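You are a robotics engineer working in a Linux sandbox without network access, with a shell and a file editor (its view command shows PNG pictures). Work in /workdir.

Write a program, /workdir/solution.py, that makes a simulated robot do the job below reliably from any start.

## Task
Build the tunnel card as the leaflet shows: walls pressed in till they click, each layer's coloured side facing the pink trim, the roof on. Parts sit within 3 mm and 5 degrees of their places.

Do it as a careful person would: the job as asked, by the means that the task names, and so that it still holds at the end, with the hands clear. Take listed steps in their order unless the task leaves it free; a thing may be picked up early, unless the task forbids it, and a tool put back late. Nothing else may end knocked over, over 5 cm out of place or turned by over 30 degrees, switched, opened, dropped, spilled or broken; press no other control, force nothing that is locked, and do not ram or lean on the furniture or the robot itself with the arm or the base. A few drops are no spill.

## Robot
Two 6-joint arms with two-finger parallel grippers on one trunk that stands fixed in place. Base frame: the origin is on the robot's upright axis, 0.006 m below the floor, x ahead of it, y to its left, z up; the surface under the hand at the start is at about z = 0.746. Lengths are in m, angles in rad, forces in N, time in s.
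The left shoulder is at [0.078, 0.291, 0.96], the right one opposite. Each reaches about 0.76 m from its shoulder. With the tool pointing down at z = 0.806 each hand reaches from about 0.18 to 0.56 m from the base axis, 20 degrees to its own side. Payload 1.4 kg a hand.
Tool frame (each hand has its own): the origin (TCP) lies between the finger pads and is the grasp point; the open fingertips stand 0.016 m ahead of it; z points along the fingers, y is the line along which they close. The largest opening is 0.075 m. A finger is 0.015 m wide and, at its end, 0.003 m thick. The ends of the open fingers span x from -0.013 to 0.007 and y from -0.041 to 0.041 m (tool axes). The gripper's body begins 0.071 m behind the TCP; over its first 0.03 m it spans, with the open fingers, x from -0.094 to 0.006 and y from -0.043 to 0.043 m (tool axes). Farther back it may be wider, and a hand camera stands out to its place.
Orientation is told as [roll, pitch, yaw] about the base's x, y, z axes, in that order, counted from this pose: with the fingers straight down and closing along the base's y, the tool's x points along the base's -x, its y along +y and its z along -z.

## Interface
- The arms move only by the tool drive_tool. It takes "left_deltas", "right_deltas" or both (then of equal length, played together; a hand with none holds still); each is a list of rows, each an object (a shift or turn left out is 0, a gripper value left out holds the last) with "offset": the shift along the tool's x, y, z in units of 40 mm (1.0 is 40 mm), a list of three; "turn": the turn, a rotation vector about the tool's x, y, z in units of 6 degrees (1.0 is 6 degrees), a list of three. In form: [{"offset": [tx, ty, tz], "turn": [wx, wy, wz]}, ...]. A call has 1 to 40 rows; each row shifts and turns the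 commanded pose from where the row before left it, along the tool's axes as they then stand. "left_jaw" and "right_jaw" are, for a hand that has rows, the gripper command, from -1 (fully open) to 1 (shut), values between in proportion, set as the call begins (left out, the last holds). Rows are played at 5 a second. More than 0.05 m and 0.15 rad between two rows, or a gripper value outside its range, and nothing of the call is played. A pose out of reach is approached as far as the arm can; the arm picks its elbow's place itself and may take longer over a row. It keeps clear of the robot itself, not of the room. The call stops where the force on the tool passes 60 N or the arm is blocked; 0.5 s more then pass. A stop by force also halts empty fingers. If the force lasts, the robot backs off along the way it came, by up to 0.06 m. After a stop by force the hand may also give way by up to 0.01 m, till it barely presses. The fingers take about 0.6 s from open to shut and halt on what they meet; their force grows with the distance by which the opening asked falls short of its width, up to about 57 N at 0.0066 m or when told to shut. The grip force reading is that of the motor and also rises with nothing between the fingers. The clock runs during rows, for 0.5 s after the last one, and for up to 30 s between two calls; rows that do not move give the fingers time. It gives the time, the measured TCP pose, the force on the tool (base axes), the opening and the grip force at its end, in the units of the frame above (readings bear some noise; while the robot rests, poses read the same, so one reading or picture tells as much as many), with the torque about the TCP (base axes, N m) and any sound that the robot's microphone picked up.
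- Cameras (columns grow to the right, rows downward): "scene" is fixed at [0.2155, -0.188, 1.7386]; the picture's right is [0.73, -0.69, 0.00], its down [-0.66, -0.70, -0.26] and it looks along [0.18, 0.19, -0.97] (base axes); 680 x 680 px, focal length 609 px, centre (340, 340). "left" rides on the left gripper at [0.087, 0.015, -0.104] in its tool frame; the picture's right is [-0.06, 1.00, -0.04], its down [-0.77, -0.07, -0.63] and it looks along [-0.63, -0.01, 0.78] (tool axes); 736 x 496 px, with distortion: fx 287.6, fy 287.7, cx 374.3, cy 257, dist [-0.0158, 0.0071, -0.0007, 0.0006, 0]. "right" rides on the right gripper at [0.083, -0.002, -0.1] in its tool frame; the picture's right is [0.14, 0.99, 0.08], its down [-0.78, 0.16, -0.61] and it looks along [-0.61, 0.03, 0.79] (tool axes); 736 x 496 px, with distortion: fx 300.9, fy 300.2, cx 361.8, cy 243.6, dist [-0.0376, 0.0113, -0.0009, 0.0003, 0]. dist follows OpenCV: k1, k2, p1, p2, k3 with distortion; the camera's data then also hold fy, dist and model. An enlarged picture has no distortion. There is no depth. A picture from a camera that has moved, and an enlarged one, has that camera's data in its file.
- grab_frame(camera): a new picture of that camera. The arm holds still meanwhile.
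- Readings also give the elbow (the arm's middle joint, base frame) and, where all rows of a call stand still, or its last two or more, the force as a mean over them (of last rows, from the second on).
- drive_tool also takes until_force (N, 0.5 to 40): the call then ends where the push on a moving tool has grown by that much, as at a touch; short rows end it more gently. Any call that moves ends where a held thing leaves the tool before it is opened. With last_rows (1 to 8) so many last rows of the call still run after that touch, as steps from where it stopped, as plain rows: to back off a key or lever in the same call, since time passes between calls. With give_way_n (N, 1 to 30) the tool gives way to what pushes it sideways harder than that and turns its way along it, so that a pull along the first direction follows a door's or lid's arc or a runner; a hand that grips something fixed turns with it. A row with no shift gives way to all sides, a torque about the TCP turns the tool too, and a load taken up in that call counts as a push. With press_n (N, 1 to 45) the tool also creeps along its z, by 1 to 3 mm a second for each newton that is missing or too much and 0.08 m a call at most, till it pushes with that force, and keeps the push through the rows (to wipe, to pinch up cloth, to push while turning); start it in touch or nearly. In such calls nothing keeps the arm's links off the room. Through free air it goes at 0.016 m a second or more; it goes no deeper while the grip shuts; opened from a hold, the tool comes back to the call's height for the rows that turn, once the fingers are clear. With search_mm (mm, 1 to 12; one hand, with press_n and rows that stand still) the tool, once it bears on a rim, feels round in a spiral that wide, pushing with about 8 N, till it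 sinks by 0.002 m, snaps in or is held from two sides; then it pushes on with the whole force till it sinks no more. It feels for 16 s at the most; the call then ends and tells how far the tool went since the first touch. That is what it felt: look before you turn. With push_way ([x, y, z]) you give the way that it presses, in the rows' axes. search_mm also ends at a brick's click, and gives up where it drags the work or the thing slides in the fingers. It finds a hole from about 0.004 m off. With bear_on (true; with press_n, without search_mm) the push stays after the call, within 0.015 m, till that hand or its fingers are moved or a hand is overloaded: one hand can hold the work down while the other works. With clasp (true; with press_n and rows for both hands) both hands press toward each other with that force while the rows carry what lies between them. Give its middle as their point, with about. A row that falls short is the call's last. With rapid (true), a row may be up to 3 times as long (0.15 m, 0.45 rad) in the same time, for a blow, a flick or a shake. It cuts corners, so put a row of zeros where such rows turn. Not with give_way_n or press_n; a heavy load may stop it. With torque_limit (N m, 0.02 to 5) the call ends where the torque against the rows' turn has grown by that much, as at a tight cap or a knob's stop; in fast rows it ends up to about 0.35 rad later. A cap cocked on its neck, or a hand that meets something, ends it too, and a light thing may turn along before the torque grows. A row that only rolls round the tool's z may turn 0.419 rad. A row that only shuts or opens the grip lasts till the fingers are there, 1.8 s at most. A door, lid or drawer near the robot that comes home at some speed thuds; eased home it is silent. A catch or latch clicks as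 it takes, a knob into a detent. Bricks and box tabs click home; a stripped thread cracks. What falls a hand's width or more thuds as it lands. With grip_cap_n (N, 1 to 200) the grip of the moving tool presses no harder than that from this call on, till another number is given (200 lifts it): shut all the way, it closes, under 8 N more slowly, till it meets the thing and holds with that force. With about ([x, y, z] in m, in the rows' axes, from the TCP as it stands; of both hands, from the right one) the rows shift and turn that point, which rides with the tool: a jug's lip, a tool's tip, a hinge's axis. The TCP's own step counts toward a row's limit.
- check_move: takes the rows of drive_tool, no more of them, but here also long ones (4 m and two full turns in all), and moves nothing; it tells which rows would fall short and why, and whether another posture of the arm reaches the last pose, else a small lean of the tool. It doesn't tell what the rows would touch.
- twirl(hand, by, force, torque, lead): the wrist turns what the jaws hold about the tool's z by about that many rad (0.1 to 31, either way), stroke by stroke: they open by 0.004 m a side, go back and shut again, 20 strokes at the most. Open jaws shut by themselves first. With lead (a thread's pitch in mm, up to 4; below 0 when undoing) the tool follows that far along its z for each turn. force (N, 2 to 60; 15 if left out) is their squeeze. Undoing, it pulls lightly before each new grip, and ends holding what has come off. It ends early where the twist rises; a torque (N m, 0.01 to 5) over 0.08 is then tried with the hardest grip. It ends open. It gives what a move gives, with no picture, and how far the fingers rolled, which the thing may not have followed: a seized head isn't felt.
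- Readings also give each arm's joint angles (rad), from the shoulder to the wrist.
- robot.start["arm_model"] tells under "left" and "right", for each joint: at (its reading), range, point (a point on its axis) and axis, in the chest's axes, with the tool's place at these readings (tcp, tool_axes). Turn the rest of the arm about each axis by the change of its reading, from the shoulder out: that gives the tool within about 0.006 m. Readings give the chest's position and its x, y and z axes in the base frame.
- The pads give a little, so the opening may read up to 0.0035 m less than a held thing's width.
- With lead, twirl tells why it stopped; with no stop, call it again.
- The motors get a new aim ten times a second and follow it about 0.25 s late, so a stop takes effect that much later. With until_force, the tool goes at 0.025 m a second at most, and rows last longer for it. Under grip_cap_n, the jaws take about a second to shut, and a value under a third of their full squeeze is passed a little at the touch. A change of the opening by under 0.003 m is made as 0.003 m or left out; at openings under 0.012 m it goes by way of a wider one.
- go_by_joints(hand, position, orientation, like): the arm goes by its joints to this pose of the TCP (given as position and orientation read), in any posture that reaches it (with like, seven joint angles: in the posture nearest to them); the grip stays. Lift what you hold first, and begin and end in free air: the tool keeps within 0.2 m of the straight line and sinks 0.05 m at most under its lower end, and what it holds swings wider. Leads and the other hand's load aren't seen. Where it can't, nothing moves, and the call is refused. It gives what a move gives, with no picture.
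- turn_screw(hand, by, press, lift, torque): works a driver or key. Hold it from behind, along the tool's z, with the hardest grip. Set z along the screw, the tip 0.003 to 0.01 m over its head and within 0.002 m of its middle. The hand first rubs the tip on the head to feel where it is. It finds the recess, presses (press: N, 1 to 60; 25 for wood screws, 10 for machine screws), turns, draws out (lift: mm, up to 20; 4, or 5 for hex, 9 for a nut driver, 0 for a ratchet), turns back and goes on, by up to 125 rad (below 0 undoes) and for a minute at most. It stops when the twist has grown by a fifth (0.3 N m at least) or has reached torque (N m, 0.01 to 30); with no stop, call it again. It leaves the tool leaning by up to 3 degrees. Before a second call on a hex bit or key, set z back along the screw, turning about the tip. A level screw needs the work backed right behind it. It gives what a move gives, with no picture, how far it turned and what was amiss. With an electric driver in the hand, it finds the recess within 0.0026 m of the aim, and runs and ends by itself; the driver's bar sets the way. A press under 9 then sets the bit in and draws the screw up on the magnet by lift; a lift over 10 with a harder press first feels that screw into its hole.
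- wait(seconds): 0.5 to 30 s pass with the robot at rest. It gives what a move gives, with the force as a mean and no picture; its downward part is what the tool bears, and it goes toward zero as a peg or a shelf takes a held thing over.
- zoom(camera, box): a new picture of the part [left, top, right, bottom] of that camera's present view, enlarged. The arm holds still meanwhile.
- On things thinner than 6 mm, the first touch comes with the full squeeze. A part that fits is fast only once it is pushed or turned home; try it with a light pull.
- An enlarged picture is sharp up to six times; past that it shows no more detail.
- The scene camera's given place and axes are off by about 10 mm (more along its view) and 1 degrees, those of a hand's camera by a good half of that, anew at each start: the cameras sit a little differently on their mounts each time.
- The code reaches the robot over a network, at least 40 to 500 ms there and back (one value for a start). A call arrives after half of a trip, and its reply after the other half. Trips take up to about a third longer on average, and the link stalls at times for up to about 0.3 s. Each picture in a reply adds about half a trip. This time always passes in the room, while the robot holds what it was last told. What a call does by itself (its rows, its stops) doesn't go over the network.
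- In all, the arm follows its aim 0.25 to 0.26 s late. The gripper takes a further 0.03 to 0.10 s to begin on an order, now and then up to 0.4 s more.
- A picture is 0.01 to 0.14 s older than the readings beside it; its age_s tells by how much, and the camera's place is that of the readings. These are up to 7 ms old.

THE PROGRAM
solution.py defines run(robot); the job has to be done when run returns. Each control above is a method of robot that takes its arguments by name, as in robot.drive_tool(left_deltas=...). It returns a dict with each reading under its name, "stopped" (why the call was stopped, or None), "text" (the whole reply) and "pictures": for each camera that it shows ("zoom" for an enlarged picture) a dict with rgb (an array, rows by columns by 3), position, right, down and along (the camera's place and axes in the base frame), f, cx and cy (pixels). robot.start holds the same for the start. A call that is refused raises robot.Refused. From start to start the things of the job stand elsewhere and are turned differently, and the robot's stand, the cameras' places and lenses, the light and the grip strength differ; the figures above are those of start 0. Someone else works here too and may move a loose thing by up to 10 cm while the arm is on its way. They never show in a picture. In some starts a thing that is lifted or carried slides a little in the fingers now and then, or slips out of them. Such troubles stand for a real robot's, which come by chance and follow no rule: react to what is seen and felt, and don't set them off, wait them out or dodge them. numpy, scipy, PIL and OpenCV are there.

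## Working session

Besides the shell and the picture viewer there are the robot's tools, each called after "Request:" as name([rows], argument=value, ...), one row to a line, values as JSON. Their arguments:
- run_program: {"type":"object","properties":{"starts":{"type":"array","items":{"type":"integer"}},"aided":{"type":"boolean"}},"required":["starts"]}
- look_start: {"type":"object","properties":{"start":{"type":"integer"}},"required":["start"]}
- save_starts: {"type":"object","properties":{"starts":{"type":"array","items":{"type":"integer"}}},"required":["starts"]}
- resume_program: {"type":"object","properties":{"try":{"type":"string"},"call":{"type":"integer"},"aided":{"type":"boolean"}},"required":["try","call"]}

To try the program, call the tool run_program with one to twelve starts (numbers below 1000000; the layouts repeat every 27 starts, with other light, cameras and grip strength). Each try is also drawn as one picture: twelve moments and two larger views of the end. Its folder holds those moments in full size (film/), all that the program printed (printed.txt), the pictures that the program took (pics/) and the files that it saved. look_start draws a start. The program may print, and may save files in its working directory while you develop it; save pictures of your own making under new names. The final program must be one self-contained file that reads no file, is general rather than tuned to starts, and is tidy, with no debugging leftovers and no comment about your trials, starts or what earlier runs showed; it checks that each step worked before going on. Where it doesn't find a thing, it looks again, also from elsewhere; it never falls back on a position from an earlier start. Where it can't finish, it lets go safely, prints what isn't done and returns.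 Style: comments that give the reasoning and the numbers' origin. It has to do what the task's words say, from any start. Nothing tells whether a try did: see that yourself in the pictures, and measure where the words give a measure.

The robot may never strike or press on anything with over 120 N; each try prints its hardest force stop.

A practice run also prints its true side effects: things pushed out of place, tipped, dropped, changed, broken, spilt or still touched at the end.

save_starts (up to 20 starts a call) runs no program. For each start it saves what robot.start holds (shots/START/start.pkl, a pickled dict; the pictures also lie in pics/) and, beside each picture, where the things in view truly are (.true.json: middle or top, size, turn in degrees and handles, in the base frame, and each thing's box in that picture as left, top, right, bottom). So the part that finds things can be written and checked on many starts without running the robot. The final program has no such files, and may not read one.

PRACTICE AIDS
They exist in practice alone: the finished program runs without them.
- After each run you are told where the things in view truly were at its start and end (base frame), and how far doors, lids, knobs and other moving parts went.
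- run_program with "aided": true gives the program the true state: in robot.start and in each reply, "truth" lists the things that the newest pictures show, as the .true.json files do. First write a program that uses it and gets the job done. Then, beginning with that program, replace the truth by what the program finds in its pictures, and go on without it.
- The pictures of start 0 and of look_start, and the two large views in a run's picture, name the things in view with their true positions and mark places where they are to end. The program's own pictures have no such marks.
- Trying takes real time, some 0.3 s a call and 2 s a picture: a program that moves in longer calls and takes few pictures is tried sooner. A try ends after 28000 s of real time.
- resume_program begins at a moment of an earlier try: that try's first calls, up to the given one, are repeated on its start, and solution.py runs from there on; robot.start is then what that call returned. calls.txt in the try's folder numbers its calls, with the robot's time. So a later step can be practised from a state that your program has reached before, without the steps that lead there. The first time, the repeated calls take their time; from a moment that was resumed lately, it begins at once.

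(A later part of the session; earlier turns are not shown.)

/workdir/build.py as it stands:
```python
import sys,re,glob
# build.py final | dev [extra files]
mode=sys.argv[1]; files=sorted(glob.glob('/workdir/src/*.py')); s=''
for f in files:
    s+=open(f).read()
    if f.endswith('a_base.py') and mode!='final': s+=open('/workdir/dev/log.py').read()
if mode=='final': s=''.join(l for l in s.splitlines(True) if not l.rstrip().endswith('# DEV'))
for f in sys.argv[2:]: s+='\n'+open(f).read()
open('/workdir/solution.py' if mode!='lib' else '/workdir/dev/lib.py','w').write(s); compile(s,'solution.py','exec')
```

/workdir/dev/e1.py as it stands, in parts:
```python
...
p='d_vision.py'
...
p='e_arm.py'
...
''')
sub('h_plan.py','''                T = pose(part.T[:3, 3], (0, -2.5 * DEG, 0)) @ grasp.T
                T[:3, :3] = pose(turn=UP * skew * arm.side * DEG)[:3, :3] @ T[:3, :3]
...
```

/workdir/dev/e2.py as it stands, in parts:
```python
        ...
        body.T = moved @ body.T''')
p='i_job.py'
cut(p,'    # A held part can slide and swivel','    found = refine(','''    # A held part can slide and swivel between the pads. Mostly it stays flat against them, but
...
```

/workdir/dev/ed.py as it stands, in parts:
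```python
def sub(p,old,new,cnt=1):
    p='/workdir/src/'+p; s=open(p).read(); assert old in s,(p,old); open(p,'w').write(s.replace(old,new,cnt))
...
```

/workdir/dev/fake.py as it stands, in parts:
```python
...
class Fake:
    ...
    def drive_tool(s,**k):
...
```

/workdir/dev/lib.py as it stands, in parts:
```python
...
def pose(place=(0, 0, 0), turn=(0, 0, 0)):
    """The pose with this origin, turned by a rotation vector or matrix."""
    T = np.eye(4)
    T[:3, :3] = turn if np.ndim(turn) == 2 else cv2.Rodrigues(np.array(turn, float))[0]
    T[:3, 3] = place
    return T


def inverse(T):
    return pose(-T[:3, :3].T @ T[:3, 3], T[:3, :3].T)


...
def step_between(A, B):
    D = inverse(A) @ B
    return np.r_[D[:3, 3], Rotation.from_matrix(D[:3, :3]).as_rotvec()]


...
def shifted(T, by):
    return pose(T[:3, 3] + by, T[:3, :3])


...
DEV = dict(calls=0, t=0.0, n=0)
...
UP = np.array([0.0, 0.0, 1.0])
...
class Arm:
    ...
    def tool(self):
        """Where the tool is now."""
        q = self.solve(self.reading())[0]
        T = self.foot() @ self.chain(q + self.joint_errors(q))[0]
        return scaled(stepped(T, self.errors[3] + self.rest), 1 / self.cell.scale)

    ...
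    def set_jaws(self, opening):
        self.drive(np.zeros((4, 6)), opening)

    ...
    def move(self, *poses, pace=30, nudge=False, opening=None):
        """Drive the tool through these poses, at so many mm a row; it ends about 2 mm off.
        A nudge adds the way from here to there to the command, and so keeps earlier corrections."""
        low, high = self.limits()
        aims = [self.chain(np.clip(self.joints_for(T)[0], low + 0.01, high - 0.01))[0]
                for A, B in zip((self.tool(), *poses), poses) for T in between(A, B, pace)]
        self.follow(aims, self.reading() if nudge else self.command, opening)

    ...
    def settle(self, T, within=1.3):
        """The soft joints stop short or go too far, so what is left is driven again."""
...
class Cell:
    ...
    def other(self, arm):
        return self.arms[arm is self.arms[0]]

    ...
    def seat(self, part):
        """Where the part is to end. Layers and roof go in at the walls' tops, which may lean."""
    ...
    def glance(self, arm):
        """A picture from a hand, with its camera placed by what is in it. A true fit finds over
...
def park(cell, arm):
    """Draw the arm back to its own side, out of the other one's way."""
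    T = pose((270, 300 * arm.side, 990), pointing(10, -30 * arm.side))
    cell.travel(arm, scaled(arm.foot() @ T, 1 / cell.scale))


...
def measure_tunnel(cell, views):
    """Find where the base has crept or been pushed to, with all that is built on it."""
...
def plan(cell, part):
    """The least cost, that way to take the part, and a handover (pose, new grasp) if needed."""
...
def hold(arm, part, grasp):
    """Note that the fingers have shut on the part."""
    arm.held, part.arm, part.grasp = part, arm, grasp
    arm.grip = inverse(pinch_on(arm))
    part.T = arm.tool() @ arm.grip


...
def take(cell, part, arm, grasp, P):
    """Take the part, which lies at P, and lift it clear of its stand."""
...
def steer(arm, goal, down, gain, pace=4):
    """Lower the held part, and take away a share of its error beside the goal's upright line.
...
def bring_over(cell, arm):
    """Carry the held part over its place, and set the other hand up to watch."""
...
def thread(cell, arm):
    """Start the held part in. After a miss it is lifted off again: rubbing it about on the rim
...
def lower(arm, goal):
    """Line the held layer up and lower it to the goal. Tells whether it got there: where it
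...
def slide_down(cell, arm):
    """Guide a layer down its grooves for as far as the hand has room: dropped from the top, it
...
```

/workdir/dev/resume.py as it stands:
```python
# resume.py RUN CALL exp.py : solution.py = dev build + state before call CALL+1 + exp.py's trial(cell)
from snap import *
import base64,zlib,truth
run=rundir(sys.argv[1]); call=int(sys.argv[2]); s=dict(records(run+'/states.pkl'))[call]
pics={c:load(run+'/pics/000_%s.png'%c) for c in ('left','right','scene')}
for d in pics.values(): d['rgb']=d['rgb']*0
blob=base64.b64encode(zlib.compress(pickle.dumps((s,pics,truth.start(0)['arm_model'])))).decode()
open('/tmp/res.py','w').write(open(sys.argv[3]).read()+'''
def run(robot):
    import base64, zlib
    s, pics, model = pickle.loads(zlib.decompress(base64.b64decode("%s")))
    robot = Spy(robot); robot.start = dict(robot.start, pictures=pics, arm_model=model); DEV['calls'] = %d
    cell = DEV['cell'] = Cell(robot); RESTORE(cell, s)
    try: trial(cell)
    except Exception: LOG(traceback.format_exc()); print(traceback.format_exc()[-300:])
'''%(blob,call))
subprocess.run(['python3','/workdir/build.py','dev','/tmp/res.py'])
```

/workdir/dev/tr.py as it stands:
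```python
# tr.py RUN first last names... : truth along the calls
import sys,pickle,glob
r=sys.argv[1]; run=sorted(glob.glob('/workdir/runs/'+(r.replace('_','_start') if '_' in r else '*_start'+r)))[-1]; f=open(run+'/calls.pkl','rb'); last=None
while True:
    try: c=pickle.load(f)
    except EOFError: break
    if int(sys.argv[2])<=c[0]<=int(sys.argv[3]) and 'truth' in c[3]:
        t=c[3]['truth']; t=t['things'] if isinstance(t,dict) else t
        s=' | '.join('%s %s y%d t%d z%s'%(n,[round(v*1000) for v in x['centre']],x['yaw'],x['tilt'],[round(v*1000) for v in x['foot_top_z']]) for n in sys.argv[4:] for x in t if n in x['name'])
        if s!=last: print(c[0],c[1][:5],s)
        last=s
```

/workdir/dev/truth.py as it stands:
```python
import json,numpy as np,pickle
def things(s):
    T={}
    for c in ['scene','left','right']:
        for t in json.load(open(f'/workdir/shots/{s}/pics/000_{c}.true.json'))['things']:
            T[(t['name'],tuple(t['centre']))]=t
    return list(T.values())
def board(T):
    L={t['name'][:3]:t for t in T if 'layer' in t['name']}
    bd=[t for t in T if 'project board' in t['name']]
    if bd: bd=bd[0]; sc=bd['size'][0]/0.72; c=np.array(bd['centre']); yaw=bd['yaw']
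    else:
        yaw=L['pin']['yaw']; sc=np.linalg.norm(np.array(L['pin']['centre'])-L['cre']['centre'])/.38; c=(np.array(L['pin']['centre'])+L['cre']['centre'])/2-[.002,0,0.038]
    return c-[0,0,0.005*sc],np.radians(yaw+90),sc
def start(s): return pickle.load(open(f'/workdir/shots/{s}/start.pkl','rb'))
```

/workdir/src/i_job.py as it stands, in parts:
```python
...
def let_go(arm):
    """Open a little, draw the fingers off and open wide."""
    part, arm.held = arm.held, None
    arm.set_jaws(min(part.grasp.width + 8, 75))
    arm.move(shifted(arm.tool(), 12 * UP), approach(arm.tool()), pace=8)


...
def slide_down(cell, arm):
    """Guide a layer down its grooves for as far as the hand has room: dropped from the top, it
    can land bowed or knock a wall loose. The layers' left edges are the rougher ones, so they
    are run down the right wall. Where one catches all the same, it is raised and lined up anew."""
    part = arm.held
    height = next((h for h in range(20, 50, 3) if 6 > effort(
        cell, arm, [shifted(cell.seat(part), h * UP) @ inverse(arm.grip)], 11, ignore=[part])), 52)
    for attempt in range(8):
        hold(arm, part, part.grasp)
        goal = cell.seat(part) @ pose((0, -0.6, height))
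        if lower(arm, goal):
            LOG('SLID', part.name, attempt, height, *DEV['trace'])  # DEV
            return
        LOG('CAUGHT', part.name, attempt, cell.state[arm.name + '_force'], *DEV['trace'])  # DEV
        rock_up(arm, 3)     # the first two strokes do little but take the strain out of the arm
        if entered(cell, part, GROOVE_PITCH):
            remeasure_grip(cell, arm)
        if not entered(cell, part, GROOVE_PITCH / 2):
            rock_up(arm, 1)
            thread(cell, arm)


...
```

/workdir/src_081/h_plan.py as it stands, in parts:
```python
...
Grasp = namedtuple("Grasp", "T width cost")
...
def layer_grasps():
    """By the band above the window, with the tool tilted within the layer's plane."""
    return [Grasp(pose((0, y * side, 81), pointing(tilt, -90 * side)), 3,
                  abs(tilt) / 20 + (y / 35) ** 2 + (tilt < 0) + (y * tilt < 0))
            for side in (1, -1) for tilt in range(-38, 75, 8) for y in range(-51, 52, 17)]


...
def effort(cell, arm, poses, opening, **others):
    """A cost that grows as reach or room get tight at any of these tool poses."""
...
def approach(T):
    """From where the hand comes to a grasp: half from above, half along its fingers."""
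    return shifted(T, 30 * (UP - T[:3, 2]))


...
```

Request:
resume_program(try="runs/085_start158", call=185, aided=true)

```text
start 158: the program ran to its end; ended at 1288 s after 676 calls; force stops 0; side effects: tunnel hill is still touched; picture: runs/086_start158/film.png
truly, at the start (base frame, m): orange sky layer middle [0.37, -0.154, 0.781], turned -87.0 degrees; purple hill layer middle [0.514, 0.219, 0.774], turned -87.0 degrees; teal tree layer middle [0.346, 0.21, 0.777], turned -87.0 degrees; pink tulip layer middle [0.451, -0.15, 0.78], turned -87.0 degrees; cream window layer middle [0.428, 0.214, 0.782], turned -87.0 degrees; tunnel card roof middle [0.546, -0.182, 0.752], turned 92.0 degrees; white grooved wall middle [0.454, 0.336, 0.789], turned 92.0 degrees; white grooved wall middle [0.414, -0.272, 0.789], turned 93.0 degrees; tunnel card base middle [0.439, 0.032, 0.744], turned -87.0 degrees; blue project board middle [0.437, 0.032, 0.743], turned -87.0 degrees
truly, at the end (base frame, m): orange sky layer middle [0.53, 0.113, 0.817], turned -79.0 degrees; purple hill layer middle [0.516, 0.103, 0.886], turned -80.0 degrees; teal tree layer middle [0.346, 0.21, 0.777], turned -87.0 degrees; pink tulip layer middle [0.451, -0.15, 0.78], turned -87.0 degrees; cream window layer middle [0.428, 0.214, 0.782], turned -87.0 degrees; tunnel card roof middle [0.546, -0.182, 0.752], turned 92.0 degrees; white grooved wall middle [0.501, 0.169, 0.823], turned 101.0 degrees; white grooved wall middle [0.523, 0.051, 0.805], turned 101.0 degrees; tunnel card base middle [0.51, 0.117, 0.766], turned -79.0 degrees; blue project board middle [0.437, 0.032, 0.743], turned -87.0 degrees; tunnel card leaflet middle [0.696, 0.024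, 0.863], turned -86.0 degrees
1 False 87:-2.9,0.3,2.3 [([436, 34, 744], 0)]
-1 True 59:-0.3,0.3,1.9 HOOK HOOK HOOK HOOK [([434, 10, 761], 14)]
1 False 82:3.7,-0.8,2.8 HOOK HOOK HOOK HOOK [([444, 59, 768], 19)]
-1 True 58:-0.6,-0.1,-2.7 [([446, 46, 744], 0)]
1 False 84:0.1,0.1,3.9 HOOK HOOK [([445, 65, 744], 0)]
-1 True 60:-0.2,-0.3,1.4 HOOK HOOK HOOK HOOK [([455, 36, 765], 17)]
1 False 79:6.1,-1.2,3.2 [([456, 52, 744], 0)]
-1 True 58:0.9,0.0,0.3 [([457, 51, 744], 0)]
1 False 87:0.6,0.3,4.1 HOOK HOOK HOOK HOOK [([460, 84, 766], 17)]
-1 False 57:-2.4,-0.2,-1.6 [([461, 71, 744], 0)]
1 False 68:3.6,1.0,3.5 HOOK HOOK HOOK HOOK [([479, 86, 786], 10)]

  File "solution.py", line 1639, in thread
    remeasure_grip(cell, arm)
    ~~~~~~~~~~~~~~^^^^^^^^^^^
  File "solution.py", line 1551, in remeasure_grip
    raise Trouble(f"the {arm.held.name} is not to be seen in the fingers")
<run_path>.Trouble: the purple layer is not to be seen in the fingers
```

```bash
cd /workdir; cat > solution.py <<'E'
def tb(s):
    t = s.get('truth', []); t = t['things'] if isinstance(t, dict) else t
    return [(x['name'][:5],[round(v * 1000) for v in x['centre']], x['yaw'], x['tilt'],[round(v * 1000) for v in x['foot_top_z']]) for x in t if 'wall' in x['name'] or 'teal' in x['name']]
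def run(robot):
    s=robot.start
    print(s['text'].partition('heard')[2], s['right_opening'], s['right_force'], s['right_wrist_torque'], tb(s))
    s=robot.drive_tool(right_deltas=[{}]*4,right_jaw=1-11/37.5)
    print(s['text'].partition('heard')[2], s['right_opening'], s['right_force'], tb(s))
E
```

```text
(no output)
```

Request:
resume_program(try="runs/084_start160", call=327, aided=true)

```text
start 160: the program ran to its end; ended at 483 s after 1 calls; force stops 0; side effects: tunnel tree is still touched; picture: runs/087_start160/film.png
truly, at the start (base frame, m): orange sky layer middle [0.349, -0.226, 0.8], turned -90.0 degrees; purple hill layer middle [0.517, 0.152, 0.792], turned -90.0 degrees; teal tree layer middle [0.343, 0.153, 0.795], turned -90.0 degrees; pink tulip layer middle [0.432, -0.226, 0.798], turned -90.0 degrees; cream window layer middle [0.426, 0.152, 0.8], turned -90.0 degrees; tunnel card roof middle [0.521, -0.265, 0.769], turned 121.0 degrees; white grooved wall middle [0.457, 0.251, 0.807], turned 89.0 degrees; white grooved wall middle [0.387, -0.351, 0.807], turned 90.0 degrees; tunnel card base middle [0.429, -0.037, 0.761], turned -90.0 degrees; blue project board middle [0.427, -0.037, 0.76], turned -90.0 degrees
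truly, at the end (base frame, m): orange sky layer middle [0.459, -0.04, 0.812], turned -91.0 degrees; purple hill layer middle [0.452, -0.038, 0.804], turned -92.0 degrees; teal tree layer middle [0.445, -0.038, 0.808], turned -92.0 degrees; pink tulip layer middle [0.432, -0.226, 0.798], turned -90.0 degrees; cream window layer middle [0.426, 0.152, 0.8], turned -90.0 degrees; tunnel card roof middle [0.521, -0.265, 0.769], turned 121.0 degrees; white grooved wall middle [0.441, 0.024, 0.813], turned 90.0 degrees; white grooved wall middle [0.439, -0.102, 0.811], turned 89.0 degrees; tunnel card base middle [0.431, -0.039, 0.761], turned -90.0 degrees; blue project board middle [0.427, -0.037, 0.76], turned -90.0 degrees; tunnel card leaflet middle [0.7, -0.028, 0.88], turned -92.0 degrees
 0.0024 [-2.8, -1.5, 0.8] [-0.01, 0.01, -0.01] [('teal ', [439, -39, 832], -90.0, 0, [778, 886]), ('white', [440, 23, 811], 89.0, 0, [759, 864]), ('white', [439, -102, 811], 89.0, 0, [759, 864])]
: pop 0.0113 [1.4, 0.4, 1.1] [('teal ', [445, -38, 808], -92.0, 1, [753, 862]), ('white', [441, 24, 813], 90.0, 1, [760, 866]), ('white', [439, -102, 811], 89.0, 0, [759, 864])]
```

```bash
cd /workdir/dev && cat > x4.py <<'E'
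def tt(cell):
    t = cell.state.get('truth', []); t = t['things'] if isinstance(t, dict) else t
    d = {x['name'].split()[0] + x['name'].split()[-1]: x for x in t}
    b, l = d.get('tunnelbase'), d.get('teallayer')
    if not (b and l): return None
    return [round((l['centre'][i] - b['centre'][i]) * 1000) for i in (0, 2)] + [b['tilt']]
def trial(cell):
    part = [p for p in cell.parts if 'teal' in p.name][0]
    cost, way, handover = plan(cell, part)
    park(cell, cell.other(way[0])); take(cell, part, *way); arm = part.arm
    bring_over(cell, arm); thread(cell, arm); slide_down(cell, arm)
    print(lower(arm, cell.seat(part) @ pose((0, -0.6, 1))), DEV['trace'], DEV['calls'])
    cell.robot.grab_frame(camera='scene')
    cell.glance(cell.other(arm))
    print(DEV['calls'])
E
OMP_NUM_THREADS=1 python3 resume.py 085_160 128 x4.py && echo ok
```

```text
ok
```

Request:
resume_program(try="runs/085_start160", call=128, aided=true)

```text
start 160: the program ran to its end; ended at 271 s after 64 calls; force stops 0; side effects: tunnel tree is still touched; picture: runs/088_start160/film.png
truly, at the start (base frame, m): orange sky layer middle [0.349, -0.226, 0.8], turned -90.0 degrees; purple hill layer middle [0.517, 0.152, 0.792], turned -90.0 degrees; teal tree layer middle [0.343, 0.153, 0.795], turned -90.0 degrees; pink tulip layer middle [0.432, -0.226, 0.798], turned -90.0 degrees; cream window layer middle [0.426, 0.152, 0.8], turned -90.0 degrees; tunnel card roof middle [0.521, -0.265, 0.769], turned 121.0 degrees; white grooved wall middle [0.457, 0.251, 0.807], turned 89.0 degrees; white grooved wall middle [0.387, -0.351, 0.807], turned 90.0 degrees; tunnel card base middle [0.429, -0.037, 0.761], turned -90.0 degrees; blue project board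 middle [0.427, -0.037, 0.76], turned -90.0 degrees
truly, at the end (base frame, m): orange sky layer middle [0.349, -0.226, 0.8], turned -90.0 degrees; purple hill layer middle [0.517, 0.152, 0.792], turned -90.0 degrees; teal tree layer middle [0.438, -0.038, 0.808], turned -90.0 degrees; pink tulip layer middle [0.432, -0.226, 0.798], turned -90.0 degrees; cream window layer middle [0.426, 0.152, 0.8], turned -90.0 degrees; tunnel card roof middle [0.521, -0.265, 0.769], turned 121.0 degrees; white grooved wall middle [0.438, 0.025, 0.811], turned 90.0 degrees; white grooved wall middle [0.438, -0.1, 0.811], turned 90.0 degrees; tunnel card base middle [0.43, -0.038, 0.761], turned -90.0 degrees; blue project board middle [0.427, -0.037, 0.76], turned -90.0 degrees; tunnel card leaflet middle [0.7, -0.028, 0.88], turned -92.0 degrees
True ['17:0.3,-0.5,-0.2', '14:-0.3,-0.3,-0.8', '11:-0.5,-0.6,-0.0', '7:-0.3,-0.1,-1.0', '5:-0.6,0.0,-0.1', '2:-0.7,-0.2,-0.4'] 190
192
```

```bash
cd /workdir/dev && cat > x5.py <<'E'
HS = [(8, 10), (14, 20), (27, 25)]
def tt(cell):
    t = cell.state.get('truth', []); t = t['things'] if isinstance(t, dict) else t
    d = {x['name'].split()[0] + x['name'].split()[-1]: x for x in t}
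    b, l = d.get('tunnelbase'), d.get('teallayer')
    if not (b and l): return [0, 0, 0]
    return [round((l['centre'][i] - b['centre'][i]) * 1000) for i in (0, 2)] + [b['tilt']]
def trial(cell):
    part = [p for p in cell.parts if 'teal' in p.name][0]; arm = part.arm; arm.held = part
    for h, n in HS:
        print('\nh', h, end=': ')
        for i in range(n):
            goal = cell.seat(part) @ pose((0, -0.6, h))
            for _ in range(14):
                z = step_between(goal, part.T)[2]
                if z < 3: steer(arm, goal, max(z - 4, -5), 0.4)
            steer(arm, goal, 3, 0.4)
            before = tt(cell)
            if before[2]: print('HOOK', end='')
            arm.held = None
            arm.set_jaws(11)
            after = tt(cell)
            print('%d,%d>%d,%d%s' % (*before[:2], *after[:2], ' POP' * cell.popped), end=' | ')
            if cell.popped: return
            part.T = cell.seat(part); T = part.T @ part.grasp.T
            if i % 3 == 2: measure_tunnel(cell, [cell.glance(cell.other(arm))])
            arm.move(T, pace=8, nudge=True); arm.settle(T, 0.8); arm.set_jaws(0); hold(arm, part, part.grasp)
E
OMP_NUM_THREADS=1 python3 resume.py 088_160 190 x5.py && echo ok
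```

```text
Traceback (most recent call last):
  File "/workdir/dev/resume.py", line 5, in <module>
    pics={c:load(run+'/pics/000_%s.png'%c) for c in ('left','right','scene')}
            ~~~~^^^^^^^^^^^^^^^^^^^^^^^^^^
  File "/workdir/dev/pics.py", line 3, in load
    c=json.load(open(f[:-4]+'.json'))
                ~~~~^^^^^^^^^^^^^^^^
FileNotFoundError: [Errno 2] No such file or directory: '/workdir/runs/088_start160/pics/000_left.json'
```

Request:
resume_program(try="runs/088_start160", call=190, aided=true)

```text
start 160: the program ran to its end; ended at 277 s after 3 calls; force stops 0; side effects: tunnel tree is still touched; tunnel wall1 is still touched; picture: runs/089_start160/film.png
truly, at the start (base frame, m): orange sky layer middle [0.349, -0.226, 0.8], turned -90.0 degrees; purple hill layer middle [0.517, 0.152, 0.792], turned -90.0 degrees; teal tree layer middle [0.343, 0.153, 0.795], turned -90.0 degrees; pink tulip layer middle [0.432, -0.226, 0.798], turned -90.0 degrees; cream window layer middle [0.426, 0.152, 0.8], turned -90.0 degrees; tunnel card roof middle [0.521, -0.265, 0.769], turned 121.0 degrees; white grooved wall middle [0.457, 0.251, 0.807], turned 89.0 degrees; white grooved wall middle [0.387, -0.351, 0.807], turned 90.0 degrees; tunnel card base middle [0.429, -0.037, 0.761], turned -90.0 degrees; blue project board middle [0.427, -0.037, 0.76], turned -90.0 degrees
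truly, at the end (base frame, m): orange sky layer middle [0.349, -0.226, 0.8], turned -90.0 degrees; purple hill layer middle [0.517, 0.152, 0.792], turned -90.0 degrees; teal tree layer middle [0.421, -0.033, 0.807], turned -78.0 degrees; pink tulip layer middle [0.432, -0.226, 0.798], turned -90.0 degrees; cream window layer middle [0.426, 0.152, 0.8], turned -90.0 degrees; tunnel card roof middle [0.521, -0.265, 0.769], turned 121.0 degrees; white grooved wall middle [0.429, 0.029, 0.811], turned 94.0 degrees; white grooved wall middle [0.437, -0.096, 0.811], turned 94.0 degrees; tunnel card base middle [0.425, -0.034, 0.761], turned -86.0 degrees; blue project board middle [0.427, -0.037, 0.76], turned -90.0 degrees; tunnel card leaflet middle [0.7, -0.028, 0.88], turned -92.0 degrees
, line 1908, in trial
    park(cell, cell.other(way[0])); take(cell, part, *way); arm = part.arm
                                    ~~~~^^^^^^^^^^^^^^^^^^
  File "solution.py", line 1455, in take
    raise Trouble(f"the {part.name} has been moved")
<run_path>.Trouble: the teal layer has been moved
```

```bash
cd /workdir/dev && sed -i "s#^pics={c:load(run+'/pics#first=[r for r in sorted(glob.glob('/workdir/runs/*_start'+run.split('start')[-1])) if glob.glob(r+'/pics/000_scene.json') and glob.glob(r+'/pics/000_left.json')][0]\npics={c:load(first+'/pics#; s#^import base64#import glob,base64#" resume.py && head -2 ../runs/088_start160/calls.txt; tail -2 ../runs/088_start160/calls.txt; OMP_NUM_THREADS=1 python3 resume.py 088_160 190 x5.py && echo ok
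```

```text
1 0.2 s grab_frame
2 0.8 s grab_frame
191 270.2 s grab_frame
192 270.4 s grab_frame
ok
```

Request:
resume_program(try="runs/088_start160", call=190, aided=true)

```text
start 160: the program ran to its end; ended at 385 s after 92 calls; force stops 0; side effects: none; picture: runs/090_start160/film.png
truly, at the start (base frame, m): orange sky layer middle [0.349, -0.226, 0.8], turned -90.0 degrees; purple hill layer middle [0.517, 0.152, 0.792], turned -90.0 degrees; teal tree layer middle [0.343, 0.153, 0.795], turned -90.0 degrees; pink tulip layer middle [0.432, -0.226, 0.798], turned -90.0 degrees; cream window layer middle [0.426, 0.152, 0.8], turned -90.0 degrees; tunnel card roof middle [0.521, -0.265, 0.769], turned 121.0 degrees; white grooved wall middle [0.457, 0.251, 0.807], turned 89.0 degrees; white grooved wall middle [0.387, -0.351, 0.807], turned 90.0 degrees; tunnel card base middle [0.429, -0.037, 0.761], turned -90.0 degrees; blue project board middle [0.427, -0.037, 0.76], turned -90.0 degrees
truly, at the end (base frame, m): orange sky layer middle [0.349, -0.226, 0.8], turned -90.0 degrees; purple hill layer middle [0.517, 0.152, 0.792], turned -90.0 degrees; teal tree layer middle [0.437, -0.049, 0.809], turned -97.0 degrees; pink tulip layer middle [0.432, -0.226, 0.798], turned -90.0 degrees; cream window layer middle [0.426, 0.152, 0.8], turned -90.0 degrees; tunnel card roof middle [0.521, -0.265, 0.769], turned 121.0 degrees; white grooved wall middle [0.445, 0.016, 0.813], turned 85.0 degrees; white grooved wall middle [0.43, -0.112, 0.811], turned 84.0 degrees; tunnel card base middle [0.428, -0.049, 0.761], turned -96.0 degrees; blue project board middle [0.427, -0.037, 0.76], turned -90.0 degrees; tunnel card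 leaflet middle [0.7, -0.028, 0.88], turned -92.0 degrees

h 8: 8,57>9,46 | 9,57>9,46 | HOOK1,47>8,46 | 8,56>8,46 | 7,56>8,46 | 8,57>8,46 | 8,57>8,46 | 8,56>9,46 | 9,58>8,46 | 10,56>9,48 POP |
```

```bash
cd /workdir/dev && grep "TEXT" ../runs/090_start160/log.txt; python3 tr.py 090_160 203 218 base teal; echo; python3 tr.py 090_160 272 282 teal wall
```

```text
279 381s   TEXT ['heard: pop'] None
203 drive base [430, -39, 761] y-91 t0 z[755, 767] | teal [438, -39, 813] y-90 t0 z[760, 867]
204 drive base [430, -39, 761] y-91 t0 z[755, 767] | teal [438, -39, 818] y-90 t0 z[764, 871]
205 drive base [430, -39, 761] y-91 t0 z[755, 767] | teal [439, -39, 818] y-90 t0 z[764, 871]
206 drive base [430, -39, 761] y-91 t0 z[755, 767] | teal [439, -39, 807] y-91 t0 z[753, 860]
209 drive base [430, -39, 761] y-91 t0 z[755, 767] | teal [439, -39, 807] y-90 t0 z[753, 860]
210 drive base [430, -40, 762] y-91 t1 z[755, 769] | teal [437, -40, 808] y-90 t1 z[754, 862]
211 drive base [429, -41, 764] y-92 t4 z[755, 773] | teal [434, -40, 811] y-90 t3 z[757, 864]
212 drive base [432, -41, 768] y-92 t9 z[755, 781] | teal [434, -40, 815] y-90 t9 z[762, 868]
213 drive base [434, -41, 770] y-92 t11 z[755, 784] | teal [435, -40, 817] y-90 t11 z[764, 869]
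215 drive base [433, -41, 761] y-92 t0 z[755, 767] | teal [441, -41, 807] y-92 t0 z[753, 860]
217 drive base [433, -41, 761] y-92 t0 z[755, 767] | teal [442, -41, 807] y-93 t0 z[753, 860]

272 drive teal [445, -47, 819] y-93 t0 z[766, 873] | wall [449, 15, 811] y86 t0 z[759, 864] | wall [439, -110, 811] y86 t0 z[759, 864]
273 drive teal [444, -48, 807] y-94 t1 z[753, 860] | wall [449, 15, 811] y86 t0 z[759, 864] | wall [439, -110, 811] y86 t0 z[759, 864]
277 drive teal [440, -47, 807] y-93 t2 z[753, 860] | wall [443, 16, 811] y88 t0 z[759, 864] | wall [437, -110, 811] y87 t0 z[759, 864]
278 drive teal [437, -47, 807] y-93 t1 z[753, 861] | wall [441, 15, 811] y86 t0 z[759, 864] | wall [431, -110, 812] y86 t0 z[759, 864]
279 drive teal [436, -47, 811] y-93 t2 z[757, 865] | wall [443, 16, 813] y85 t5 z[759, 866] | wall [429, -112, 811] y84 t0 z[759, 864]
280 drive teal [438, -48, 817] y-94 t2 z[763, 871] | wall [446, 15, 819] y87 t5 z[765, 872] | wall [430, -112, 811] y84 t0 z[759, 864]
281 drive teal [438, -48, 817] y-94 t2 z[763, 871] | wall [446, 15, 818] y87 t5 z[765, 872] | wall [430, -112, 811] y84 t0 z[759, 864]
282 drive teal [437, -49, 809] y-97 t3 z[753, 864] | wall [445, 16, 813] y85 t5 z[759, 866] | wall [430, -112, 811] y84 t0 z[759, 864]
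```

```bash
cd /workdir && cat > solution.py <<'E'
import numpy as np
from scipy.spatial.transform import Rotation
def tb(s):
    t = s.get('truth', []); t = t['things'] if isinstance(t, dict) else t
    return [([round(v * 1000) for v in x['centre']], x['yaw'], x['tilt']) for x in t if 'wall' in x['name'] or 'teal' in x['name']]
def run(robot):
    s=robot.start
    for k in range(12):
        R = Rotation.from_euler("xyz", s["right_orientation"]).as_matrix() @ np.diag([-1,1,-1])
        s=robot.drive_tool(right_deltas=[{'offset':list(R.T@[0,0,-2/40])},{}])
        print(s['text'].partition('heard')[2], s['right_force'], tb(s))
        if s['right_force'][2]>4.5: break
    s=robot.drive_tool(right_deltas=[{}]*4,right_jaw=1-7/37.5)
    print(s['text'].partition('heard')[2], s['right_opening'], s['right_force'], tb(s))
    robot.grab_frame(camera='left'); robot.grab_frame(camera='right')
E
```

```text
(no output)
```

Request:
resume_program(try="runs/084_start160", call=327, aided=true)

```text
start 160: the program ran to its end; ended at 496 s after 15 calls; force stops 0; side effects: tunnel hill is still touched; picture: runs/091_start160/film.png
truly, at the start (base frame, m): orange sky layer middle [0.349, -0.226, 0.8], turned -90.0 degrees; purple hill layer middle [0.517, 0.152, 0.792], turned -90.0 degrees; teal tree layer middle [0.343, 0.153, 0.795], turned -90.0 degrees; pink tulip layer middle [0.432, -0.226, 0.798], turned -90.0 degrees; cream window layer middle [0.426, 0.152, 0.8], turned -90.0 degrees; tunnel card roof middle [0.521, -0.265, 0.769], turned 121.0 degrees; white grooved wall middle [0.457, 0.251, 0.807], turned 89.0 degrees; white grooved wall middle [0.387, -0.351, 0.807], turned 90.0 degrees; tunnel card base middle [0.429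, -0.037, 0.761], turned -90.0 degrees; blue project board middle [0.427, -0.037, 0.76], turned -90.0 degrees
truly, at the end (base frame, m): orange sky layer middle [0.459, -0.04, 0.812], turned -90.0 degrees; purple hill layer middle [0.45, -0.039, 0.804], turned -90.0 degrees; teal tree layer middle [0.439, -0.039, 0.807], turned -91.0 degrees; pink tulip layer middle [0.432, -0.226, 0.798], turned -90.0 degrees; cream window layer middle [0.426, 0.152, 0.8], turned -90.0 degrees; tunnel card roof middle [0.521, -0.265, 0.769], turned 121.0 degrees; white grooved wall middle [0.44, 0.023, 0.811], turned 89.0 degrees; white grooved wall middle [0.439, -0.102, 0.811], turned 89.0 degrees; tunnel card base middle [0.431, -0.039, 0.761], turned -90.0 degrees; blue project board middle [0.427, -0.037, 0.76], turned -90.0 degrees; tunnel card leaflet middle [0.7, -0.028, 0.88], turned -92.0 degrees
 [-0.7, 0.2, 1.5] [([439, -39, 831], -90.0, 0), ([440, 23, 811], 89.0, 0), ([439, -102, 811], 89.0, 0)]
 [1.3, -0.5, 1.4] [([439, -40, 827], -90.0, 0), ([440, 23, 811], 89.0, 0), ([439, -102, 811], 89.0, 0)]
 [0.3, -0.1, 1.6] [([439, -40, 825], -90.0, 0), ([440, 23, 811], 89.0, 0), ([439, -102, 811], 89.0, 0)]
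 [0.4, 0.0, 1.0] [([439, -40, 823], -90.0, 0), ([440, 23, 811], 89.0, 0), ([439, -102, 811], 89.0, 0)]
 [0.7, 0.1, 1.9] [([439, -40, 821], -90.0, 0), ([440, 23, 811], 89.0, 0), ([439, -102, 811], 89.0, 0)]
 [-1.0, 0.0, 1.5] [([439, -39, 820], -90.0, 0), ([440, 23, 811], 89.0, 0), ([439, -102, 811], 89.0, 0)]
 [0.0, 0.6, 1.7] [([439, -40, 818], -90.0, 0), ([440, 23, 811], 89.0, 0), ([439, -102, 811], 89.0, 0)]
 [1.1, 0.9, 1.3] [([439, -40, 816], -90.0, 0), ([440, 23, 811], 89.0, 0), ([439, -102, 811], 89.0, 0)]
 [1.3, 1.1, 1.6] [([439, -40, 813], -90.0, 0), ([440, 23, 811], 89.0, 0), ([439, -102, 811], 89.0, 0)]
 [-1.0, -0.5, 1.1] [([439, -39, 812], -90.0, 0), ([440, 23, 811], 89.0, 0), ([439, -102, 811], 89.0, 0)]
 [0.8, 0.9, 2.4] [([439, -40, 810], -90.0, 0), ([440, 23, 811], 89.0, 0), ([439, -102, 811], 89.0, 0)]
 [0.5, 0.4, 1.8] [([439, -40, 809], -90.0, 0), ([440, 23, 811], 89.0, 0), ([439, -102, 811], 89.0, 0)]
 0.0067 [1.3, 0.4, 0.2] [([439, -39, 807], -91.0, 0), ([440, 23, 811], 89.0, 0), ([439, -102, 811], 89.0, 0)]
```

```bash
cd /workdir && ls runs/091_start160/pics | tail -6; python3 - <<'E'
import cv2,glob,numpy as np
f=sorted(glob.glob('runs/091_start160/pics/*left.png'))[-1]; g=sorted(glob.glob('runs/091_start160/pics/*right.png'))[-1]
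a,b=cv2.imread(f),cv2.imread(g)
cv2.imwrite('m.png',np.hstack([cv2.resize(x[30:330,230:500],None,fx=2.6,fy=2.6,interpolation=cv2.INTER_CUBIC) for x in (a,b)]))
E
```

```text
381_left.json
381_left.png
382_right.json
382_right.png
```

View /workdir/m.png

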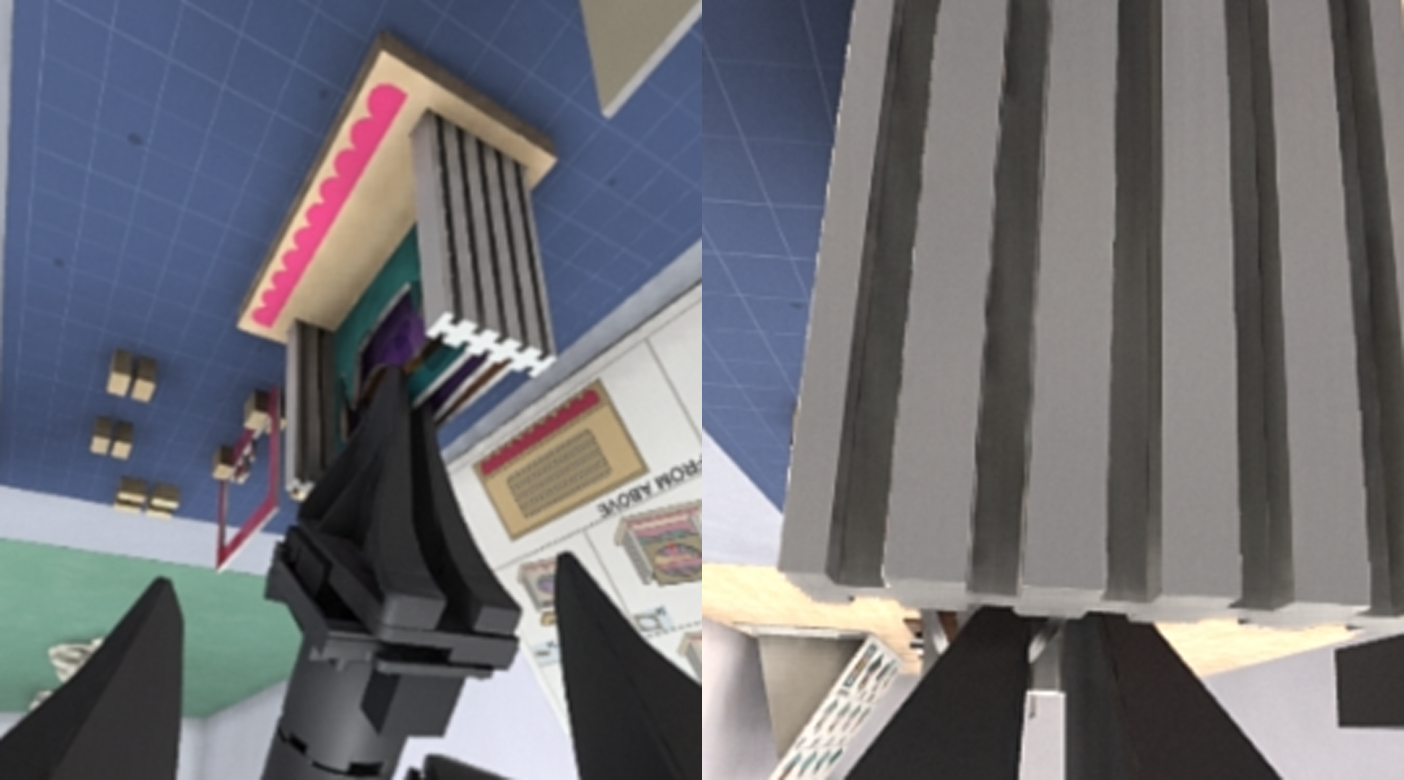

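```bash
cd /workdir/dev; cat > e.py <<'E'
from ed import *
sub('h_plan.py','''    """By the band above the window, with the tool tilted within the layer's plane."""
    return [Grasp(pose((0, y * side, 81),''','''    """By the band above the window, with the tool tilted within the layer's plane; and with the
    fingers' thin ends, which fit between two layers."""
    return [Grasp(pose((0, y * side, 87),''')
sub('i_job.py','''    """Open a little, draw the fingers off and open wide."""
    part, arm.held = arm.held, None
    arm.set_jaws(min(part.grasp.width + 8, 75))
    arm.move(shifted(arm.tool(), 12 * UP), approach(arm.tool()), pace=8)''','''    """Open a little, and least between the layers; then draw the fingers off."""
    part, arm.held = arm.held, None
    arm.set_jaws(part.grasp.width + (4 if part.kind == "layer" else 8))
    arm.move(shifted(arm.tool(), 12 * UP), approach(arm.tool()), pace=8, nudge=True)''')
sub('i_job.py','''    height = next((h for h in range(20, 50, 3) if 6 > effort(
        cell, arm, [shifted(cell.seat(part), h * UP) @ inverse(arm.grip)], 11, ignore=[part])), 52)''','''    height = next((h for h in range(3, 50, 2) if 7 > effort(
        cell, arm, [shifted(cell.seat(part), h * UP) @ inverse(arm.grip)], 3, ignore=[part])), 52)''')
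sub('i_job.py','''dropped from the top, it
    can land bowed or knock a wall loose. The layers' left edges are the rougher ones, so they
    are run down the right wall. Where one catches all the same, it is raised and lined up anew."""''','''a drop of 25 mm is
    enough to bow it and knock a wall loose. The layers' left edges are the rougher ones, so they
    are run down the right wall. Where one catches all the same, it is raised and lined up anew."""''')
E
python3 e.py; cat fake.py; cd ..; python3 build.py lib; python3 build.py dev
```

```text
# offline planning test with a kinematic robot and perfect knowledge
import sys; sys.path.insert(0,'/workdir/dev')
from snap import *
from lib import *
import truth
class Fake:
    class Refused(Exception): pass
    def __init__(s,st):
        s.start=st; s.st={k:v for k,v in st.items() if k!='pictures'}; s.n=0; s.rows=0
    def drive_tool(s,**k):
        s.n+=1
        for h in ('left','right'):
            if h+'_deltas' not in k: continue
            T=pose(np.array(s.st[h+'_position'])*1000,Rotation.from_euler('xyz',s.st[h+'_orientation']).as_matrix()@TOOL_DOWN)
            for r in k[h+'_deltas']:
                o,w=np.array(r.get('offset',(0,0,0)))*40,np.array(r.get('turn',(0,0,0)))*6*DEG; s.rows+=1
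                assert np.linalg.norm(o)<50 and np.linalg.norm(w)<.15,(o,w)
                T=stepped(T,np.r_[o,w])
            s.st[h+'_position']=T[:3,3]/1000; s.st[h+'_orientation']=Rotation.from_matrix(T[:3,:3]@TOOL_DOWN).as_euler('xyz')
            if h+'_jaw' in k: s.st[h+'_opening']=(1-k[h+'_jaw'])*.0375 or s.width/1000
        return dict(s.st,stopped=None,text='heard: snap')
def make(n,dx=0,dy=0):
    st=truth.start(n); T=truth.things(n); c,yaw,sc=truth.board(T); rb=Fake(st); cell=Cell(rb); cell.scale=sc; cell.stand=inverse(pose(c*1000+(dx,dy,0),UP*yaw))
    cell.glance=lambda a,**k:type("V",(),dict(sure=True)); cell.calibrate_mount=lambda a:True
    def hunt(part,*a):
        for t in T:
            p=carry(inverse(pose(c*1000,UP*yaw)),np.array(t['centre'])*1000)/sc
            if part.kind in t['name'] and 'tunnel' in t['name']+'tunnel'*('grooved' in t['name']) and p[1]*part.T[1,3]>0:
                part.T=pose((p[0],p[1],part.T[2,3]),UP*((t['yaw']*DEG-yaw+np.pi)%np.pi-np.pi/2))
        return 1
    lib.hunt=hunt; return rb,cell
import collections
lib.still_there=lambda *a:True; lib.watch=lambda *a:1; lib.face_colour=lambda c,l,v:np.array(lib.LAYERS[[2,4,1,0,3][lib.LAYER_STANDS.index(tuple(l.T[:2,3]))]][2]); lib.close_ups=lambda *a:0; lib.find_at_seat=lambda c,p:(setattr(p,"T",c.seat(p)),1)[1]; lib.measure_tunnel=lambda *a:collections.defaultdict(lambda:1); lib.SNAP=lambda *a:None
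_take=lib.take
def take(cell,part,arm,grasp,*a): cell.robot.width=grasp.width*cell.scale; return _take(cell,part,arm,grasp,*a)
lib.take=take
_ho=lib.hand_over
def ho(cell,giver,place,grasp): cell.robot.width=grasp.width*cell.scale; return _ho(cell,giver,place,grasp)
lib.hand_over=ho
_dn=lib.draw_nearer
def dn(cell,arm): cell.robot.width=31; return _dn(cell,arm)
lib.draw_nearer=dn
if __name__=='__main__':
    for n in map(int,sys.argv[1:]):
        out=[]
        def LOG(*a):
            if a[0]=='TROUBLE': out.append(str(a)); raise ValueError
            if a[0]=='SLID': out.append('s%d'%a[3])
            if a[0]=='plan': out.append('%s %.0f %s%s%s%s'%(a[1][:3],a[2],a[3][0],a[4],'',' H'+a[6] if len(a)>5 else ''))
        lib.LOG=LOG; rb,cell=make(n); t=time.time()
        try: lib.build(cell)
        except Exception as e: out.append('FAIL '+repr(e)+' @'+' '.join(f.name for f in traceback.extract_tb(e.__traceback__)))
        print(n,'%.0fs'%(time.time()-t),rb.n,'; '.join(out).replace('to-90','L').replace('to90','R').replace(' to0','').replace(' to-0','').replace('(0 ','(').replace(' 81|',' ').replace(' 0 86|',' '),flush=True)
```

```bash
cd /workdir/dev && (OMP_NUM_THREADS=1 python3 fake.py $(seq 0 2 18) > /tmp/f0.txt 2>&1 & OMP_NUM_THREADS=1 python3 fake.py $(seq 1 2 19) > /tmp/f1.txt 2>&1; wait); cat /tmp/f0.txt /tmp/f1.txt | grep -v "is built" | sed -E 's/ 87\|/ /g; s/lef[^;]*; rig[^;]*; //' | cut -c1-230
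```

```text
0 12s 330 ora 5 r(0 t42 R); s3; pur 12 r(-51 t58 R); pur 5 l(0 t50 L); s7; tea 4 r(0 t42 R); s5; pin 4 r(0 t26 R); s5; cre 4 l(0 t42 L); s5; roo 7 r(0 13|t32 R)
2 12s 305 ora 4 r(0 t34 R); s3; pur 5 l(0 t50 L); s7; tea 4 r(0 t34 R); s5; pin 4 r(0 t26 R); s5; cre 4 l(0 t42 L); s5; roo 6 r(-20 13|t8 R)
4 12s 302 ora 3 r(0 t18 R); s3; pur 5 l(0 t34 L); s9; tea 4 r(0 t34 R); s9; pin 3 r(0 t18 R); s9; cre 4 l(0 t26 L); s9; roo 6 r(-20 13|t0 R)
6 10s 305 ora 4 r(0 t34 R); s3; pur 7 l(0 t50 L); s7; tea 4 r(0 t42 R); s5; pin 4 r(0 t26 R); s5; cre 4 l(0 t42 L); s5; roo 6 r(0 13|t40 R)
8 14s 289 ora 5 r(0 t30 L flip); s19; pur 8 r(-17 t66 R); s35; tea 4 r(0 t42 R); s5; pin 5 r(0 t26 R); s5; cre 6 l(17 t58 L); s7; roo 8 r(-60 11|t48 R)
10 11s 294 ora 4 r(0 t14 L flip); s3; pur 6 l(0 t58 L); s31; tea 4 r(0 t34 R); s9; pin 4 r(0 t18 R); s9; cre 5 l(0 t50 L); s9; roo 8 r(-20 13|t0 R)
12 10s 292 ora 4 r(0 t34 R); s3; pur 8 r(-17 t66 R); s39; tea 4 r(0 t42 R); s9; pin 4 r(0 t34 R); s9; cre 5 l(0 t42 L); s9; roo 6 r(0 13|t40 R)
14 14s 309 ora 7 r(0 t38 L flip); s27; pur 7 l(0 t58 L); s29; tea 5 r(0 t50 R); s15; pin 5 r(0 t22 L flip); s15; cre 5 l(0 t58 L); s9; roo 9 r(-60 13|t0 L)
16 14s 306 ora 7 r(0 t38 L flip); s27; pur 23 r(-51 t74 R) H(34 t74 L); pur 13 r(-51 t66 R); s41; tea 5 r(0 t50 R); s11; pin 6 r(0 t22 L flip); s13; cre 6 l(17 t66 L); s7; roo 9 r(-20 13|t16 L flip)
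18 11s 327 ora 5 l(0 t58 L); s3; pur 6 l(0 t42 L); s9; tea 4 l(0 t42 L); s9; pin 9 r(17 t66 R); s9; cre 4 l(0 t34 L); s9; roo 17 r(-13 -62 18|t40)
1 12s 303 ora 4 r(0 t34 R); s3; pur 4 l(0 t34 L); s9; tea 4 l(0 t26 L); s9; pin 4 r(0 t26 R); s9; cre 4 l(0 t26 L); s9; roo 6 r(0 13|t24 R)
3 11s 302 ora 5 r(0 t22 L flip); s11; pur 5 l(0 t50 L); s7; tea 4 r(0 t34 R); s5; pin 4 r(0 t26 R); s5; cre 4 l(0 t42 L); s5; roo 8 r(-20 13|t0 R)
5 11s 306 ora 4 r(0 t26 R); s3; pur 5 l(0 t50 L); s7; tea 4 r(0 t26 R); s5; pin 4 r(0 t18 R); s3; cre 4 l(0 t42 L); s5; roo 5 r(0 13|t0 R)
7 12s 295 ora 4 r(0 t18 R); s3; pur 5 r(0 t58 R); s29; tea 4 r(0 t18 R); s9; pin 3 r(0 t2 L); s9; cre 4 r(0 t26 R); s9; roo 5 r(0 13|t0 R)
9 9s 300 ora 5 l(0 t58 L); s3; pur 7 l(0 t50 L); s9; tea 5 l(0 t50 L); s15; pin 7 r(0 t58 R); s9; cre 5 l(0 t42 L); s9; roo 8 r(-40 13|t40 R)
11 13s 331 ora 5 l(0 t50 L); s3; pur 7 l(0 t34 L); s5; tea 4 l(0 t34 L); s5; pin 5 r(0 t50 R); s7; cre 4 l(0 t26 L); s5; roo 16 r(-11 -62 18|t32); roo 8 r(-20 13|t24 R)
13 12s 308 ora 3 r(0 t10 R); s3; pur 5 r(0 t42 R); s5; tea 3 r(0 t18 R); s3; pin 3 r(0 t10 R); s3; cre 4 r(0 t26 R); s5; roo 5 r(20 13|t0 R)
15 12s 303 ora 4 r(0 t26 R); s3; pur 4 l(0 t42 L); s9; tea 4 r(0 t26 R); s9; pin 3 r(0 t18 R); s9; cre 4 l(0 t34 L); s9; roo 7 r(-20 13|t0 R)
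17 11s 302 ora 3 r(0 t26 R); s3; pur 4 l(0 t34 L); s9; tea 4 l(0 t26 L); s9; pin 3 r(0 t18 R); s9; cre 3 l(0 t18 L); s9; roo 6 r(-20 13|t0 R)
19 11s 307 ora 5 r(0 t34 R); s3; pur 4 l(0 t42 L); s5; tea 4 r(0 t34 R); s5; pin 4 r(0 t26 R); s5; cre 4 l(0 t34 L); s5; roo 6 r(0 13|t24 R)
```

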